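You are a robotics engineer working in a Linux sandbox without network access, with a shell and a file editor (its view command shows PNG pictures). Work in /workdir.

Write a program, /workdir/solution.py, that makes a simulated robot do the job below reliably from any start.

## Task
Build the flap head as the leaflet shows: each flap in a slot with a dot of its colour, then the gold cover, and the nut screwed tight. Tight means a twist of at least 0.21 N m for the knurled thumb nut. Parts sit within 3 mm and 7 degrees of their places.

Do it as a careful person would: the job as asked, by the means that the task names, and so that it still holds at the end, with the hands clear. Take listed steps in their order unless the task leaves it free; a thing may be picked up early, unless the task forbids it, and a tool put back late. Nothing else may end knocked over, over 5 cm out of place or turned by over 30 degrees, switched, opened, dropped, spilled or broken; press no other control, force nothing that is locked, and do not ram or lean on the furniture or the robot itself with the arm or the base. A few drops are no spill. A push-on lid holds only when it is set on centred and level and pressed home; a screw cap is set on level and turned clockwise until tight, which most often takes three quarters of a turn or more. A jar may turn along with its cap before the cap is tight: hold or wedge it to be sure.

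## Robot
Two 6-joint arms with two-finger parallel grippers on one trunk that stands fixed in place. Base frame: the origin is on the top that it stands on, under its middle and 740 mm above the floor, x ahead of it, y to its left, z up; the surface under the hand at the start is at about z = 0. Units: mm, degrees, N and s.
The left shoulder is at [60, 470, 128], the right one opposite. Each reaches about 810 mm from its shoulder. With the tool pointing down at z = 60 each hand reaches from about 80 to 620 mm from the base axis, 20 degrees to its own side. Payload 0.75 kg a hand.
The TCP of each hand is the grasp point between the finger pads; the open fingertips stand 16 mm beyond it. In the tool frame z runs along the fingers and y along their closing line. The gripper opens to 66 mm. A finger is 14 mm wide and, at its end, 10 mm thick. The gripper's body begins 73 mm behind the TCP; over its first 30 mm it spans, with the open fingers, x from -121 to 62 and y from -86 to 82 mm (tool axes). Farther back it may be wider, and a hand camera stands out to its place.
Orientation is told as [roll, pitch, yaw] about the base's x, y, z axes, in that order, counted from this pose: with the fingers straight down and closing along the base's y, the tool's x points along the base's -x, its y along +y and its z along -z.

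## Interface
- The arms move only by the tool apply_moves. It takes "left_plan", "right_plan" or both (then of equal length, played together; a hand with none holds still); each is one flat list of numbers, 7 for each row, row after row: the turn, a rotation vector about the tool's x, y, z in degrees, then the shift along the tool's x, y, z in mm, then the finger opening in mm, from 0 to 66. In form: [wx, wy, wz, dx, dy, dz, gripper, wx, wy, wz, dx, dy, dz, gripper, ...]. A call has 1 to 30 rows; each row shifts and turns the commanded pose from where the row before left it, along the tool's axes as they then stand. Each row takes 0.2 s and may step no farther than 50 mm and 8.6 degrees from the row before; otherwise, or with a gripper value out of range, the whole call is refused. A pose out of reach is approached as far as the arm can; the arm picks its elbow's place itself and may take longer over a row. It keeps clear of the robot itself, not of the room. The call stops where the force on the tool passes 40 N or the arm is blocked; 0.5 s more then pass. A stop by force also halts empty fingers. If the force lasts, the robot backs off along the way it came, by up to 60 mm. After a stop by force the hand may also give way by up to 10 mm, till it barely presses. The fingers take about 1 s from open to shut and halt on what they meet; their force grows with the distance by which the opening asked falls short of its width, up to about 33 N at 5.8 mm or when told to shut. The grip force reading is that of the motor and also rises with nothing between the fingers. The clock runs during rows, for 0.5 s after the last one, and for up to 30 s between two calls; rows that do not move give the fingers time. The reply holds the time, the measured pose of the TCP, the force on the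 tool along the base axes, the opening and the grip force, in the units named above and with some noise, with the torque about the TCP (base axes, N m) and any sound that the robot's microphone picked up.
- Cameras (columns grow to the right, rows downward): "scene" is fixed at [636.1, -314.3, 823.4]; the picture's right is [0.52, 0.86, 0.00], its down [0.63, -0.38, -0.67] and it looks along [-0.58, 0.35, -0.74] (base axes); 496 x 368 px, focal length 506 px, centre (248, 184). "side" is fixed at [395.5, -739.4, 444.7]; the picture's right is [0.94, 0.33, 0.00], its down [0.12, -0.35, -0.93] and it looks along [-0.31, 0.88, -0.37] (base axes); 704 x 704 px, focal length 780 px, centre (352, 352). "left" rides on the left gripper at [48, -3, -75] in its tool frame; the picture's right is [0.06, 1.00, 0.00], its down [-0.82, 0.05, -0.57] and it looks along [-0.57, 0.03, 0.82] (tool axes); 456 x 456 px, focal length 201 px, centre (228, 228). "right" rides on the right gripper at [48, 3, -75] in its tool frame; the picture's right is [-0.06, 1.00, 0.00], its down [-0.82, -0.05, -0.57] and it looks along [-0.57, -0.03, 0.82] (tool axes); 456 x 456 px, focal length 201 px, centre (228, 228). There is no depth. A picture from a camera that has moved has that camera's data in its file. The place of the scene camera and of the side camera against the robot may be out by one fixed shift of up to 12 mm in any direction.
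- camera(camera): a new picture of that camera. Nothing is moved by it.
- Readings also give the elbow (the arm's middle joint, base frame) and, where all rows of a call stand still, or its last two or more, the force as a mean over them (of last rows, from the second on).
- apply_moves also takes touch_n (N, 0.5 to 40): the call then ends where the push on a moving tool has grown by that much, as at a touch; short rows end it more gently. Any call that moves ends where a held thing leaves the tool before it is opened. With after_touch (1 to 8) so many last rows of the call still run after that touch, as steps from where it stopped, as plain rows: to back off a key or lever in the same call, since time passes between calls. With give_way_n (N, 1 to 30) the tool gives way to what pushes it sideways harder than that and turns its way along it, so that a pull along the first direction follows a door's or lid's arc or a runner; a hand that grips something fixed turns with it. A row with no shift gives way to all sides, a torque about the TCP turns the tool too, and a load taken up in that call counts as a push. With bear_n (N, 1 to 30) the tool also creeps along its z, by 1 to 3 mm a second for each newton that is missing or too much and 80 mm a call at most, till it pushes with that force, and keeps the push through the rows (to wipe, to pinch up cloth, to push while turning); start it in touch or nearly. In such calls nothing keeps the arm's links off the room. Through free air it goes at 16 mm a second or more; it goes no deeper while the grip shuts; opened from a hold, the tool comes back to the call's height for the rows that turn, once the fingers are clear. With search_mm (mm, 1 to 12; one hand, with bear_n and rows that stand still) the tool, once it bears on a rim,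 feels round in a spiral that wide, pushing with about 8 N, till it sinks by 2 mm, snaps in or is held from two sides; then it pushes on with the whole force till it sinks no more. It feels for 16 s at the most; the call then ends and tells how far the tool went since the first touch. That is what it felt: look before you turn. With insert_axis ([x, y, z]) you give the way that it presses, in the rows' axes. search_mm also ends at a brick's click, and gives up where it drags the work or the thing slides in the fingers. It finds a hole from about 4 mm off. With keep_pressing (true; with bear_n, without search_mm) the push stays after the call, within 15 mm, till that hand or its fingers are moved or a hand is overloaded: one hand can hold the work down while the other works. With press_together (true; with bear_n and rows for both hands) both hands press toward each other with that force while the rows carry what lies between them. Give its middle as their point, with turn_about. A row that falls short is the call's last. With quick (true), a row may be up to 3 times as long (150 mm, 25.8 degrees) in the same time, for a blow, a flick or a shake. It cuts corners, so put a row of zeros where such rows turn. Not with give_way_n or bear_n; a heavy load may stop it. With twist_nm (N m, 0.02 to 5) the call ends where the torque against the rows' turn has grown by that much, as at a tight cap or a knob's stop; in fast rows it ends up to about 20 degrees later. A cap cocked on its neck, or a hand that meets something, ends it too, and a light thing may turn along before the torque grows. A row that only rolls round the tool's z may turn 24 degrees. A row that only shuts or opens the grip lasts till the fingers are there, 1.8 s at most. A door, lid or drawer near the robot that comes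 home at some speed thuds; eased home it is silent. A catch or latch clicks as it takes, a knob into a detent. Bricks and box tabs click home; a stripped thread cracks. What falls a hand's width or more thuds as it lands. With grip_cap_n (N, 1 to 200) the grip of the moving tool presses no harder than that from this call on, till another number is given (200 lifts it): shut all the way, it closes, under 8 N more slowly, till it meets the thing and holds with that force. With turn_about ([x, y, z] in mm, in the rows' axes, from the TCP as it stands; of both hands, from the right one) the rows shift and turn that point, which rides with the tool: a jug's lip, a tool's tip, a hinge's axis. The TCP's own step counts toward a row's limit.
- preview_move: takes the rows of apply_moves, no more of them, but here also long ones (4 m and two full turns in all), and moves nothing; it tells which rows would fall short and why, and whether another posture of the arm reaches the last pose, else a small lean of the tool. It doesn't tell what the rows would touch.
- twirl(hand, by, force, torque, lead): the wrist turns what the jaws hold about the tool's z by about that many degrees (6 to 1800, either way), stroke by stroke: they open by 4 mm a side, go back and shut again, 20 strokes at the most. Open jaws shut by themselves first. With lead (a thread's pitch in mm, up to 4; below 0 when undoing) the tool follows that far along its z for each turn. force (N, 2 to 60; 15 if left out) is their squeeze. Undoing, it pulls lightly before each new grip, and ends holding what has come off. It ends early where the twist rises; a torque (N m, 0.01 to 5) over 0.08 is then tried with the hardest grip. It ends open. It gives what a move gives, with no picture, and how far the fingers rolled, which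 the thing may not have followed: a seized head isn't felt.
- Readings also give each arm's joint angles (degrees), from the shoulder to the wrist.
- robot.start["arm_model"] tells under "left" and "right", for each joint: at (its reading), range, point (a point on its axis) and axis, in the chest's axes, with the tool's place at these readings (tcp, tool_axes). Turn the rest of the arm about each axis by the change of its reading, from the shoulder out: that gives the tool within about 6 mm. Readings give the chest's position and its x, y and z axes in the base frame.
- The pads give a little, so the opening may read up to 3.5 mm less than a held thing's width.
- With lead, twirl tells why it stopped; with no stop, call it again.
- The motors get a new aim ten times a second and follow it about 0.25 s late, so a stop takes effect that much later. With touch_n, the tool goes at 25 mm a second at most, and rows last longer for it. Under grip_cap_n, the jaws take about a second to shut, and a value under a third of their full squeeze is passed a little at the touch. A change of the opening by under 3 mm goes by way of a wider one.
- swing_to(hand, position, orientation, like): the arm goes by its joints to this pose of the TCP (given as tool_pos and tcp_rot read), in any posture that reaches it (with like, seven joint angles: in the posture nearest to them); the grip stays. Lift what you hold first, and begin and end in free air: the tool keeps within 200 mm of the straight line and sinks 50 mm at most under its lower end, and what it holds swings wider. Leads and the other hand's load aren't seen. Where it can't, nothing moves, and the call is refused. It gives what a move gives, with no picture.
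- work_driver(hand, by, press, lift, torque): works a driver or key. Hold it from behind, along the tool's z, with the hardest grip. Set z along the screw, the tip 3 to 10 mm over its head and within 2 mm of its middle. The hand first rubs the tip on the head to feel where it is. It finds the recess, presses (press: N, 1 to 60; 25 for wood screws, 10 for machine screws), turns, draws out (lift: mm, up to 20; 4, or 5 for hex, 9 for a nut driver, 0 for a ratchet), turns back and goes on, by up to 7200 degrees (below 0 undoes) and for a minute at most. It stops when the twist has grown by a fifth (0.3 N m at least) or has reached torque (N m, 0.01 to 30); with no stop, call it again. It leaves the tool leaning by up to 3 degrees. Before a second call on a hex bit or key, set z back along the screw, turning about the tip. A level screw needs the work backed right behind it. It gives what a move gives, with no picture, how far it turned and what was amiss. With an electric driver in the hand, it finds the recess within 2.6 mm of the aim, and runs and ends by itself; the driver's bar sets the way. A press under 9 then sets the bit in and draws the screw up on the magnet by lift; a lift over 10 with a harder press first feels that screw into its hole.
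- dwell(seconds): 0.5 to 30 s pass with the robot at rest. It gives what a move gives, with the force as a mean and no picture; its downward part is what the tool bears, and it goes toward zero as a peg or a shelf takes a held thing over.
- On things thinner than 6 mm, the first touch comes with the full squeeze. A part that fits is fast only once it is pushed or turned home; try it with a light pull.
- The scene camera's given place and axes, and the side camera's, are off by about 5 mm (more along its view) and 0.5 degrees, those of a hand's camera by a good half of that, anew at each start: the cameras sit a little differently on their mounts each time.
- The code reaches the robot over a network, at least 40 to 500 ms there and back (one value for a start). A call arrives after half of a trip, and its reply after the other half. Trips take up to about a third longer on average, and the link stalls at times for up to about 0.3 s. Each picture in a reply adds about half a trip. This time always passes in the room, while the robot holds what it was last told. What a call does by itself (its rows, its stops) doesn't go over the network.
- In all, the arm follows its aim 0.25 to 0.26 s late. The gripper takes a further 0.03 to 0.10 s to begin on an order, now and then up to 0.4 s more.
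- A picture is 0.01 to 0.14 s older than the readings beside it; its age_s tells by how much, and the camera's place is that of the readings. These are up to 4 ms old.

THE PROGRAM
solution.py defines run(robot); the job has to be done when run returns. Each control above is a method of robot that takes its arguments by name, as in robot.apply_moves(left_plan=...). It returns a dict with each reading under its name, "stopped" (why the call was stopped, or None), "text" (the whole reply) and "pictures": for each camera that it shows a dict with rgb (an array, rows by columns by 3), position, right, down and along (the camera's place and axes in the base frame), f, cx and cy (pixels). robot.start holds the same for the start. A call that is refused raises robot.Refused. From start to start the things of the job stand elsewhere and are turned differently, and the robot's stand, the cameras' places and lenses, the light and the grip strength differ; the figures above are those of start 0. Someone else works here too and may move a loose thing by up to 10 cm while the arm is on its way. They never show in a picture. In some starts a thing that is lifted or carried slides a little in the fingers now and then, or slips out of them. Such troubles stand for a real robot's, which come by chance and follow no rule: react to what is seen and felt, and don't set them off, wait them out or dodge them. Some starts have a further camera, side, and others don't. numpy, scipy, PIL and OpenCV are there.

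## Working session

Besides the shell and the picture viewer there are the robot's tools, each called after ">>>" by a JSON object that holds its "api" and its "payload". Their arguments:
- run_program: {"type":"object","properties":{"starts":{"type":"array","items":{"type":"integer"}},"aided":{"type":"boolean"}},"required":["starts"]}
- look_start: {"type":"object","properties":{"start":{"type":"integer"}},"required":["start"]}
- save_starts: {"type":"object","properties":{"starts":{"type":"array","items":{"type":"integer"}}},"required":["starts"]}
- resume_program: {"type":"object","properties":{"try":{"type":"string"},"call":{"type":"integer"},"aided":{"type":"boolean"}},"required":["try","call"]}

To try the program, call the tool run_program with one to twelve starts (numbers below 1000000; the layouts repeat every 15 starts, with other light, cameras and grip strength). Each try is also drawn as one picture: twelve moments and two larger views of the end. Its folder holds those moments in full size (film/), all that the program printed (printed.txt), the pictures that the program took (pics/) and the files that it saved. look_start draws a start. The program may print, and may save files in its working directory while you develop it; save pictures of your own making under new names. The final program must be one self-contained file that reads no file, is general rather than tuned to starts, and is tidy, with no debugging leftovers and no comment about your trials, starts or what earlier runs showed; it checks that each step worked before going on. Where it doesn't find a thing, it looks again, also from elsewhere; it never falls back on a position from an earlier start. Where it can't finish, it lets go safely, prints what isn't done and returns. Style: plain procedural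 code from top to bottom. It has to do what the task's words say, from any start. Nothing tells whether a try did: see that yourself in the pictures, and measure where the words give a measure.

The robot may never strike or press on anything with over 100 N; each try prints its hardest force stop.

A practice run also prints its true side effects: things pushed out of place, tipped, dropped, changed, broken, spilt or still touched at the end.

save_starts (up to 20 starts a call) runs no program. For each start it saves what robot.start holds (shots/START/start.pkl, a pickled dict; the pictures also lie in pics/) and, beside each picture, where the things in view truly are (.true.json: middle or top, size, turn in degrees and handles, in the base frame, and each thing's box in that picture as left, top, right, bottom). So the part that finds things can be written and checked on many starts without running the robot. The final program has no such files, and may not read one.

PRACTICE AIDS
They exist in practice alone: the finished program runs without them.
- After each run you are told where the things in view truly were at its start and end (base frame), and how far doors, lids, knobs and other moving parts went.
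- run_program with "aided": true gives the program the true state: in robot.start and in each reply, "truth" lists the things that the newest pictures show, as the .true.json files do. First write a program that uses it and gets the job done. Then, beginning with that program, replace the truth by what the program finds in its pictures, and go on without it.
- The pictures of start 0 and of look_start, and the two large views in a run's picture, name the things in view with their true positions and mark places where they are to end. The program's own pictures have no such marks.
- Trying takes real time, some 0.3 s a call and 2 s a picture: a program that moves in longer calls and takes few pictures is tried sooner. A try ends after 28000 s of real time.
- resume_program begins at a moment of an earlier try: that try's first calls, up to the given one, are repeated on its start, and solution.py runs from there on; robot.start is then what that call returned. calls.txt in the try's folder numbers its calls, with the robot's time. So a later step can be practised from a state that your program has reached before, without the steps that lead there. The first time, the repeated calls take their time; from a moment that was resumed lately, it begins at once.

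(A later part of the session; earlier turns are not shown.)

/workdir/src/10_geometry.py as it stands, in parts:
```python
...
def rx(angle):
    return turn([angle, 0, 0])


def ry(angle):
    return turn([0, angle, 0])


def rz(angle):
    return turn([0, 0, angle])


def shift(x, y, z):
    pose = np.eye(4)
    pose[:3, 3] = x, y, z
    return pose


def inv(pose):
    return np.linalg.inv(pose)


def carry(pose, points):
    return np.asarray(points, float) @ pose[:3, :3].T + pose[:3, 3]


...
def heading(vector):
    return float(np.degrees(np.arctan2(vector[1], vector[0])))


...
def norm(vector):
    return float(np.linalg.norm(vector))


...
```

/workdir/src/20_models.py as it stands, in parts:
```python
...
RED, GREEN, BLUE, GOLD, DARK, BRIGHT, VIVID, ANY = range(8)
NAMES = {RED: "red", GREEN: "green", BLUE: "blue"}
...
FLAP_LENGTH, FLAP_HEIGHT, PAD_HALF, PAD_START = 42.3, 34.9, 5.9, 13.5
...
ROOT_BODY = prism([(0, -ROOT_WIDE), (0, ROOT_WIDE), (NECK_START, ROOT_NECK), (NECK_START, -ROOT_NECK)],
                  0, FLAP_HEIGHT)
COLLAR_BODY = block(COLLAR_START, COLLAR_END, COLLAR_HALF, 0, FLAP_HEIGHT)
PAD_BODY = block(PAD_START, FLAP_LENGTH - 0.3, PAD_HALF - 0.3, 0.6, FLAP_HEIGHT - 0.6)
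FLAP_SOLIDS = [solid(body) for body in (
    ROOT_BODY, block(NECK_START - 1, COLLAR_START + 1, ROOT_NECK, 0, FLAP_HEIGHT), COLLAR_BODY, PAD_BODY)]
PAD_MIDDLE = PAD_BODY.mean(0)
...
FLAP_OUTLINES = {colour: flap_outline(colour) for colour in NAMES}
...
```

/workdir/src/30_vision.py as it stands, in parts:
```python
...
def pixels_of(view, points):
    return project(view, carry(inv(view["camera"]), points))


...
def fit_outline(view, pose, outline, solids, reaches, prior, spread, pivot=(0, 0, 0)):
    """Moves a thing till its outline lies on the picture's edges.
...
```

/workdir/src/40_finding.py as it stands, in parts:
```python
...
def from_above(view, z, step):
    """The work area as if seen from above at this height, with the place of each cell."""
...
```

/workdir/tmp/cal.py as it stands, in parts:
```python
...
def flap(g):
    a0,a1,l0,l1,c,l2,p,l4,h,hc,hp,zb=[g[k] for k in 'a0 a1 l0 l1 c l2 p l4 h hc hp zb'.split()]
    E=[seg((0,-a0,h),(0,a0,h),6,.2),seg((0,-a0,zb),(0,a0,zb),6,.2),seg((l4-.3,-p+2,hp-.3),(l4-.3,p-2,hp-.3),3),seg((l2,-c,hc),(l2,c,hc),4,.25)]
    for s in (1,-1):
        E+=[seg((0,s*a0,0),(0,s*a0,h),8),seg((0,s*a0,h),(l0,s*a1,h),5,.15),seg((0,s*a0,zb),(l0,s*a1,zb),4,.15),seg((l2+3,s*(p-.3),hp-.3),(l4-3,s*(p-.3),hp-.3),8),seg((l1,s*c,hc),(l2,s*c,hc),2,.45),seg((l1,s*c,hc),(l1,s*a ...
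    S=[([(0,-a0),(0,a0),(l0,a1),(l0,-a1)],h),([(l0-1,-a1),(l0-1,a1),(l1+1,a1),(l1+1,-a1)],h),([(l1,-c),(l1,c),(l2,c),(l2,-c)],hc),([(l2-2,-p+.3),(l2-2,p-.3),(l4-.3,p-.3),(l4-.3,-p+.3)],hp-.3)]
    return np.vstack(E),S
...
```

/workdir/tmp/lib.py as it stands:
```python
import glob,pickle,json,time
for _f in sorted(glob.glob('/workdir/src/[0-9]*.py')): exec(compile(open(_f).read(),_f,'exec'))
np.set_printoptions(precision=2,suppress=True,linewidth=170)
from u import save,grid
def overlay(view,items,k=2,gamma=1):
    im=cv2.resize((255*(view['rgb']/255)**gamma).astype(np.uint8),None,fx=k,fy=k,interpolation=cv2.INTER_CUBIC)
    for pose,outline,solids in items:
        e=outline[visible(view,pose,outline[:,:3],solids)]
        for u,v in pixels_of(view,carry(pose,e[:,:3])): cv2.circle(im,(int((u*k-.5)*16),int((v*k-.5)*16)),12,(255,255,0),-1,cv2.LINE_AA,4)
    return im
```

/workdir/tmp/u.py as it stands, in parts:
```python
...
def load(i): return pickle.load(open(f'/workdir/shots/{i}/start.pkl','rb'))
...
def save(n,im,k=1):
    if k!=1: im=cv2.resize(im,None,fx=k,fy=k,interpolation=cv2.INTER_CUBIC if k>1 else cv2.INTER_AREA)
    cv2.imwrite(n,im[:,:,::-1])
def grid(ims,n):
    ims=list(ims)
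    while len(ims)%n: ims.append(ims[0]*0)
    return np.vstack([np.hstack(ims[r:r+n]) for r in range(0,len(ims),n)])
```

View /workdir/tmp/z.png

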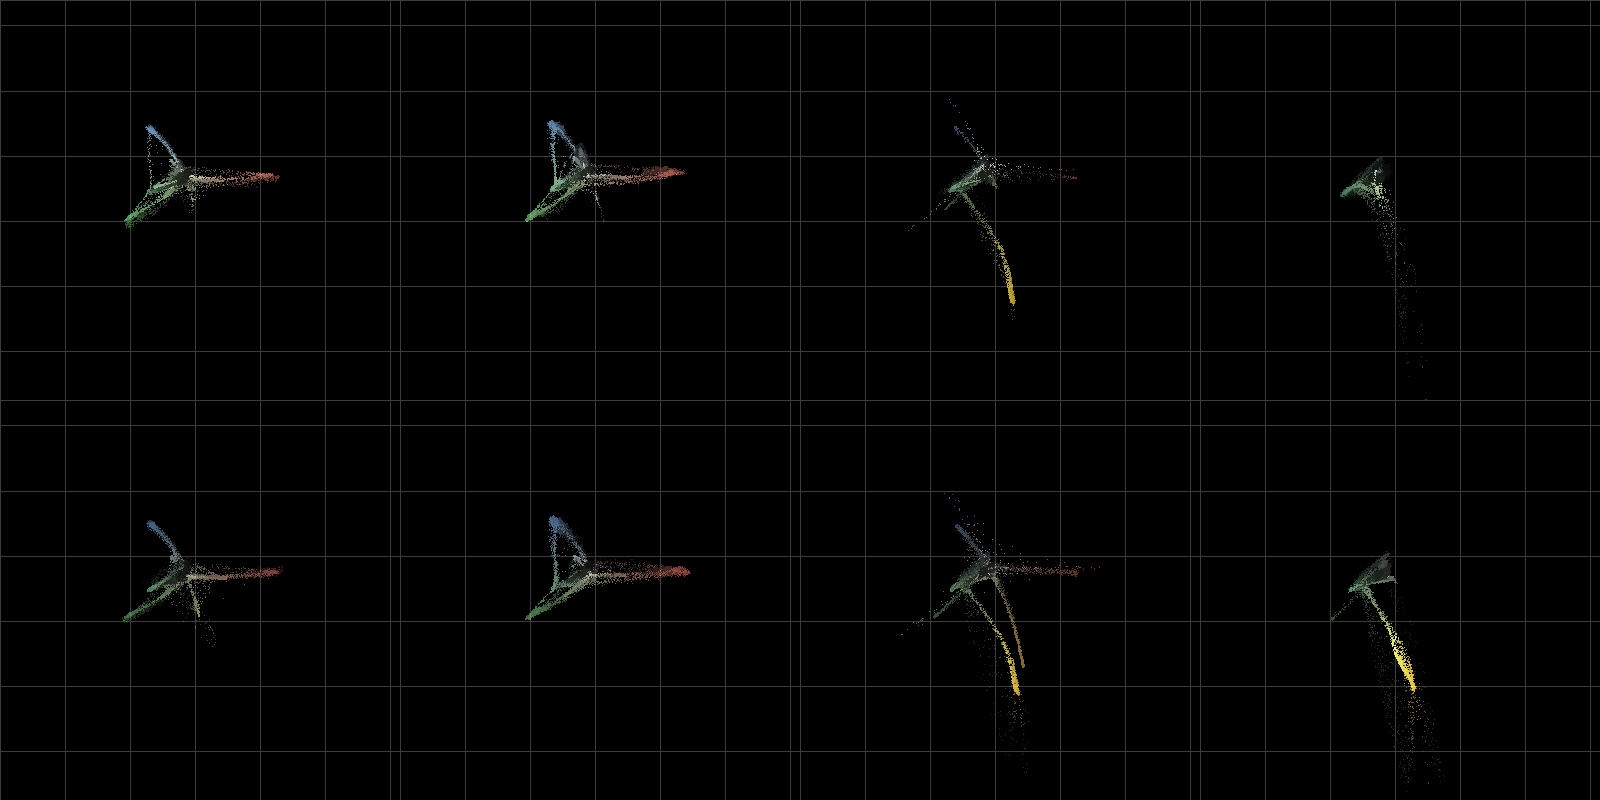

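```bash
cd /workdir && cat >> src/40_finding.py <<'E'


def bench_balance(view):
    """Gains that give the green bench, and so all else, the same colour in any light."""
    rgb, _, seen = from_above(view, 0, 6)
    r, g, b = np.moveaxis(rgb, -1, 0)
    bench = rgb[seen & (g > 1.12 * r) & (g > 1.03 * b) & (g > 60) & (g < 245)]
    if len(bench) < 100:
        return np.ones(3)
    return np.array([0.79, 1.0, 0.86]) / np.median(bench / bench[:, 1:2], axis=0)


def colour_masks(view):
    if "masks" not in view:
        rgb = cv2.GaussianBlur(view["rgb"], (0, 0), 0.7)
        r, g, b = np.moveaxis(np.log(rgb + 6), -1, 0)
        warm, cool, grey = r - g, b - g, rgb.mean(-1)
        light = np.percentile(grey[:180], 70)
        view["masks"] = {RED: (warm > 0.33) & (cool > -0.4),
                         GREEN: (warm + cool < -0.62) & (warm < -0.2) & (cool < -0.22),
                         BLUE: (cool - warm > 0.36) & (cool > 0.12) & (warm < -0.08),
                         GOLD: (warm > -0.06) & (warm < 0.6) & (cool < -0.3),
                         DARK: (grey < 0.62 * light) & (np.hypot(warm, cool) < 0.24)}
    return view["masks"]


def paint(image, pixels, value):
    """Fills the hull of these pixels."""
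    hull = cv2.convexHull(np.round((pixels.clip(-2000, 2000) - 0.5) * 8).astype(np.int32))
    cv2.fillConvexPoly(image, hull, value, shift=3)


def open_area(view, bodies=()):
    """The part of the picture that neither the fingers nor these bodies cover."""
    area = np.ones(view["rgb"].shape[:2], np.uint8)
    for body in list(view["fingers"]) + list(bodies):
        if carry(inv(view["camera"]), body)[:, 2].min() > 2:
            paint(area, pixels_of(view, body), 0)
    return area > 0


def on_level(view, pixel, z):
    """Where a pixel's line of sight meets this height, or None."""
    sight = view["camera"][:3, :3] @ np.r_[(pixel - view["centre"]) / view["f"], 1]
    if sight[2] > -0.2 or view["camera"][2, 3] < z:
        return None
    return view["camera"][:3, 3] + sight * (z - view["camera"][2, 3]) / sight[2]


def blobs(view, mask, z, least, most):
    """The patches of a mask that lie in the work area and have an area (mm2) between least and most."""
    mask = cv2.morphologyEx(mask.astype(np.uint8), cv2.MORPH_OPEN, np.ones((3, 3), np.uint8))
    count, labels, stats, middles = cv2.connectedComponentsWithStats(mask, connectivity=4)
    for label in range(1, count):
        place = on_level(view, middles[label] + 0.5, z)
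        if place is None or not (-110 < place[0] < 450 and abs(place[1]) < 420):
            continue
        local = carry(inv(view["camera"]), place)
        if least < stats[label, 4] * local[2] ** 3 / norm(local) / view["f"] ** 2 < most and stats[label, 4] > 25:
            yield labels == label, place


# The ways a flap can rest, each with the height of its pad's middle.
STANCES = {"upright": (np.eye(4), FLAP_HEIGHT / 2), "lying": (rx(90), PAD_HALF),
           "on its pad": (ry(90), FLAP_LENGTH - PAD_MIDDLE[0]), "on its root": (ry(-90), PAD_MIDDLE[0])}


def flap_match(view, pose, patch, area):
    """How well a flap at this pose explains a patch of colour, and how far off (pixels) its middle is."""
    parts = [(PAD_BODY, 1), (COLLAR_BODY, 2), (ROOT_BODY, 2)]
    if carry(inv(pose), view["camera"][:3, 3])[0] > PAD_START:
        parts.reverse()
    parts = [(pixels_of(view, carry(pose, body)), value) for body, value in parts]
    corners = np.vstack([pixels for pixels, _ in parts])
    low = corners.min(0).clip(0, area.shape[1] - 1).astype(int)
    high = np.maximum(corners.max(0).clip(0, area.shape[1] - 1).astype(int), low) + 1
    window = np.s_[low[1]:high[1], low[0]:high[0]]
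    drawn = np.zeros(area[window].shape, np.uint8)
    for pixels, value in parts:
        paint(drawn, pixels - low, value)
    pad, root = (drawn == 1) & area[window], (drawn == 2) & area[window]
    if pad.sum() < 10:
        return 0.0, np.zeros(2)
    shared = (pad & patch["mask"][window]).sum()
    darkness = ((root & colour_masks(view)[DARK][window]).sum() + 2) / (root.sum() + 6)
    middle = np.argwhere(pad).mean(0)[::-1] + low
    return shared / (pad.sum() + patch["size"] - shared) * (0.5 + 0.5 * darkness), patch["middle"] - middle


def find_flaps(view, colour, covered=(), stances=("upright",)):
    """The flaps of a colour that are not behind the covered bodies: pose, stance and score of each."""
    area, found = open_area(view, covered), []
    for mask, _ in blobs(view, colour_masks(view)[colour] & area, 20, 120, 2200):
        patch = {"mask": mask, "size": mask.sum(), "middle": np.argwhere(mask).mean(0)[::-1]}
        fits = []
        for stance in stances:
            tilt, height = STANCES[stance]
            guesses = []
            for yaw in range(0, 360, 15):
                pixel = patch["middle"] + 0.5
                for _ in range(2):
                    place = on_level(view, pixel, height + 5)
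                    if place is None:
                        break
                    pose = shift(*place) @ rz(yaw) @ tilt @ shift(*-PAD_MIDDLE)
                    match, off = flap_match(view, pose, patch, area)
                    pixel = pixel + off
                    guesses.append((match, pose))
            guesses.sort(key=lambda guess: -guess[0])
            spread = np.r_[np.abs(tilt[:3, :3].T @ [1.5, 1.5, 10]), np.abs(tilt[:3, :3].T @ [6, 6, 5])]
            for match, guess in guesses[:4:3]:
                if match > 0.3:
                    pose, share = fit_outline(view, guess, FLAP_OUTLINES[colour], FLAP_SOLIDS, [6, 4, 3, 2, 2],
                                              guess, spread, PAD_MIDDLE)
                    score = flap_match(view, pose, patch, area)[0] * (0.4 + 0.6 * share)
                    fits.append({"pose": pose, "stance": stance, "score": score, "colour": colour})
        if fits:
            found.append(max(fits, key=lambda fit: fit["score"]))
    return [flap for flap in found if flap["score"] > 0.35]
E
cd tmp; cat > t1.py <<'E'
from lib import *
ims=[]
for s in (4,7):
    V,T=pickle.load(open(f'../runs/008_start{s}/log.pkl','rb'))
    for i in (0,2,3,4):
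        v=V[i][2];v['rgb']=v['rgb'].astype(np.float32)
        if i==0: bal=bench_balance(v).astype(np.float32);print(bal)
        v['rgb']*=bal;t0=time.time();F=[]
        for c in NAMES: F+=find_flaps(v,c,stances=STANCES)
        print(s,i,round(time.time()-t0,2))
        for f in F: print('  ',NAMES[f['colour']],f['stance'],round(f['score'],2),carry(f['pose'],[21.15,0,17.45]).round(1),round(heading(f['pose'][:,0]),1),f['pose'][:2,2]*57)
        v['rgb']=v['rgb'].clip(0,255)
        ims.append(overlay(v,[(f['pose'],FLAP_OUTLINES[0],FLAP_SOLIDS) for f in F],3)[0:620,350:1250])
save('z.png',grid(ims[:1]+ims[2:4]+ims[5:],2))
E
python t1.py
```

```text
[0.97 1.   1.02]
4 0 2.81
   red upright 0.54 [  50.3 -193.4   20.5] -176.0 [-1.43  0.42]
   red upright 0.62 [ 110.6 -144.    22.4] -177.0 [-1.98 -0.53]
   red upright 0.55 [170.7 -94.1  24. ] -175.4 [-1.28 -0.65]
   green upright 0.57 [ 177.  -185.3   22.8] -175.0 [0.24 0.94]
   green upright 0.55 [  44.5 -102.6   20.1] -177.2 [-1.26 -1.32]
   green upright 0.52 [107.  -97.7  20.9] -177.0 [-1.24 -0.91]
   blue upright 0.55 [ 113.6 -189.6   23.9] -176.2 [-1.61  0.24]
   blue upright 0.54 [  47.5 -148.1   20.4] -176.7 [-1.35 -0.41]
   blue upright 0.54 [ 173.7 -139.8   24.4] -175.9 [-2.01  0.09]
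4 2 1.92
   red upright 0.63 [  46.8 -190.    24.2] -176.0 [-2.27 -0.77]
   red upright 0.67 [ 106.7 -140.3   23.3] -176.2 [-2.4  -0.27]
   red upright 0.7 [167.7 -89.5  24.7] -176.1 [-1.51 -0.9 ]
   green upright 0.52 [ 173.9 -182.1   23.4] -175.9 [-1.08 -1.06]
   green upright 0.53 [ 40.7 -98.5  21.1] -175.0 [ 0.26 -0.5 ]
   green upright 0.52 [103.5 -94.3  23.6] -176.0 [-2.08 -1.23]
   blue upright 0.64 [ 108.7 -186.3   25.7] -175.4 [-0.06  0.27]
   blue upright 0.56 [  43.5 -144.9   23.1] -176.4 [-2.73  0.12]
   blue upright 0.55 [ 170.8 -135.9   24. ] -175.8 [-1.08  0.3 ]
4 3 1.36
   red upright 0.49 [ 103.6 -142.7   22.9] -176.4 [ 0.01 -0.46]
   red upright 0.65 [  44.1 -193.1   20.2] -176.2 [-2.31 -0.07]
   green upright 0.48 [100.7 -98.3  24.4] -179.0 [-0.04  0.9 ]
   green upright 0.56 [  38.5 -101.7   23. ] -175.6 [-1.44 -0.07]
   blue upright 0.67 [  41.3 -146.9   21.8] -175.8 [-2.29 -0.19]
4 4 1.48
   red upright 0.51 [ 102.4 -143.7   21.5] -176.8 [-0.04 -0.24]
   red upright 0.67 [  43.2 -193.9   19.8] -176.1 [-2.45 -0.19]
   green upright 0.49 [ 99.5 -97.4  24.3] -174.9 [0.1  0.11]
   green upright 0.39 [  37.7 -103.3   22.9] -179.8 [-0.78  0.35]
   blue upright 0.42 [ 104.5 -194.    22.4] 165.9 [-0.55  0.24]
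   blue upright 0.7 [  40.2 -147.5   21.3] -175.6 [-1.99  0.11]
[1.   1.   0.96]
7 0 3.81
   red upright 0.54 [260.6 216.8  27. ] 15.0 [ 1.02 -0.1 ]
   red upright 0.68 [210.  156.3  27. ] 14.4 [ 1.41 -0.53]
   red upright 0.65 [159.   95.2  25.6] 14.3 [ 0.42 -0.1 ]
   green upright 0.58 [136.4 185.6  26.5] 15.3 [-0.13 -0.44]
   green upright 0.54 [284.1 126.6  23.1] 14.1 [0.56 0.06]
   green upright 0.53 [221.3 111.6  26.6] 14.1 [0.93 0.57]
   blue upright 0.69 [199.5 201.4  30.1] 14.9 [-0.82 -0.41]
   blue upright 0.59 [272.5 171.8  24.4] 14.3 [ 0.92 -0.92]
   blue upright 0.62 [147.7 140.2  26.1] 14.1 [ 0.66 -0.76]
7 2 3.52
   red upright 0.58 [261.5 216.2  28.2] 14.5 [ 1.69 -0.01]
   red upright 0.67 [210.7 155.9  27.1] 14.2 [ 1.05 -1.13]
   red upright 0.67 [159.6  95.   26.8] 14.3 [ 1.02 -0.04]
   green upright 0.59 [137.2 184.9  28.5] 14.4 [0.31 0.16]
   green upright 0.54 [284.4 126.8  24.9] 13.9 [ 1.54 -0.36]
   green upright 0.54 [222.2 111.1  26.1] 14.3 [ 0.68 -0.35]
   blue upright 0.67 [199.4 200.7  28. ] 14.2 [0.98 0.06]
   blue upright 0.53 [272.3 171.7  29. ] 14.0 [ 0.93 -0.8 ]
   blue upright 0.6 [148.6 140.2  28. ] 14.5 [ 0.43 -1.12]
7 3 2.45
   red upright 0.58 [211.  157.6  25.5] 14.4 [-0.2 -0.4]
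   red upright 0.44 [263.6 224.7  22.5] 4.0 [ 0.96 -0.52]
   green on its root 0.54 [226.2 112.4  26.9] 111.8 [-55.24 -14.06]
   green upright 0.57 [284.  127.7  27.8] 14.0 [0.62 0.17]
   blue on its root 0.46 [203.9 199.9  26.7] 136.2 [-55.25 -14.03]
   blue upright 0.69 [272.6 172.3  28. ] 15.0 [ 1.17 -0.6 ]
7 4 2.45
   red upright 0.5 [212.  159.9  23.1] 13.8 [-0.3   0.09]
   red upright 0.5 [263.6 225.4  22.4] -4.7 [1.16 0.04]
   green upright 0.57 [223.7 111.4  27.7] 14.6 [-0.34  1.7 ]
   green upright 0.63 [284.8 127.7  27.6] 14.2 [ 0.84 -0.32]
   blue upright 0.62 [273.5 172.6  27.5] 14.4 [ 1.1  -0.42]
```

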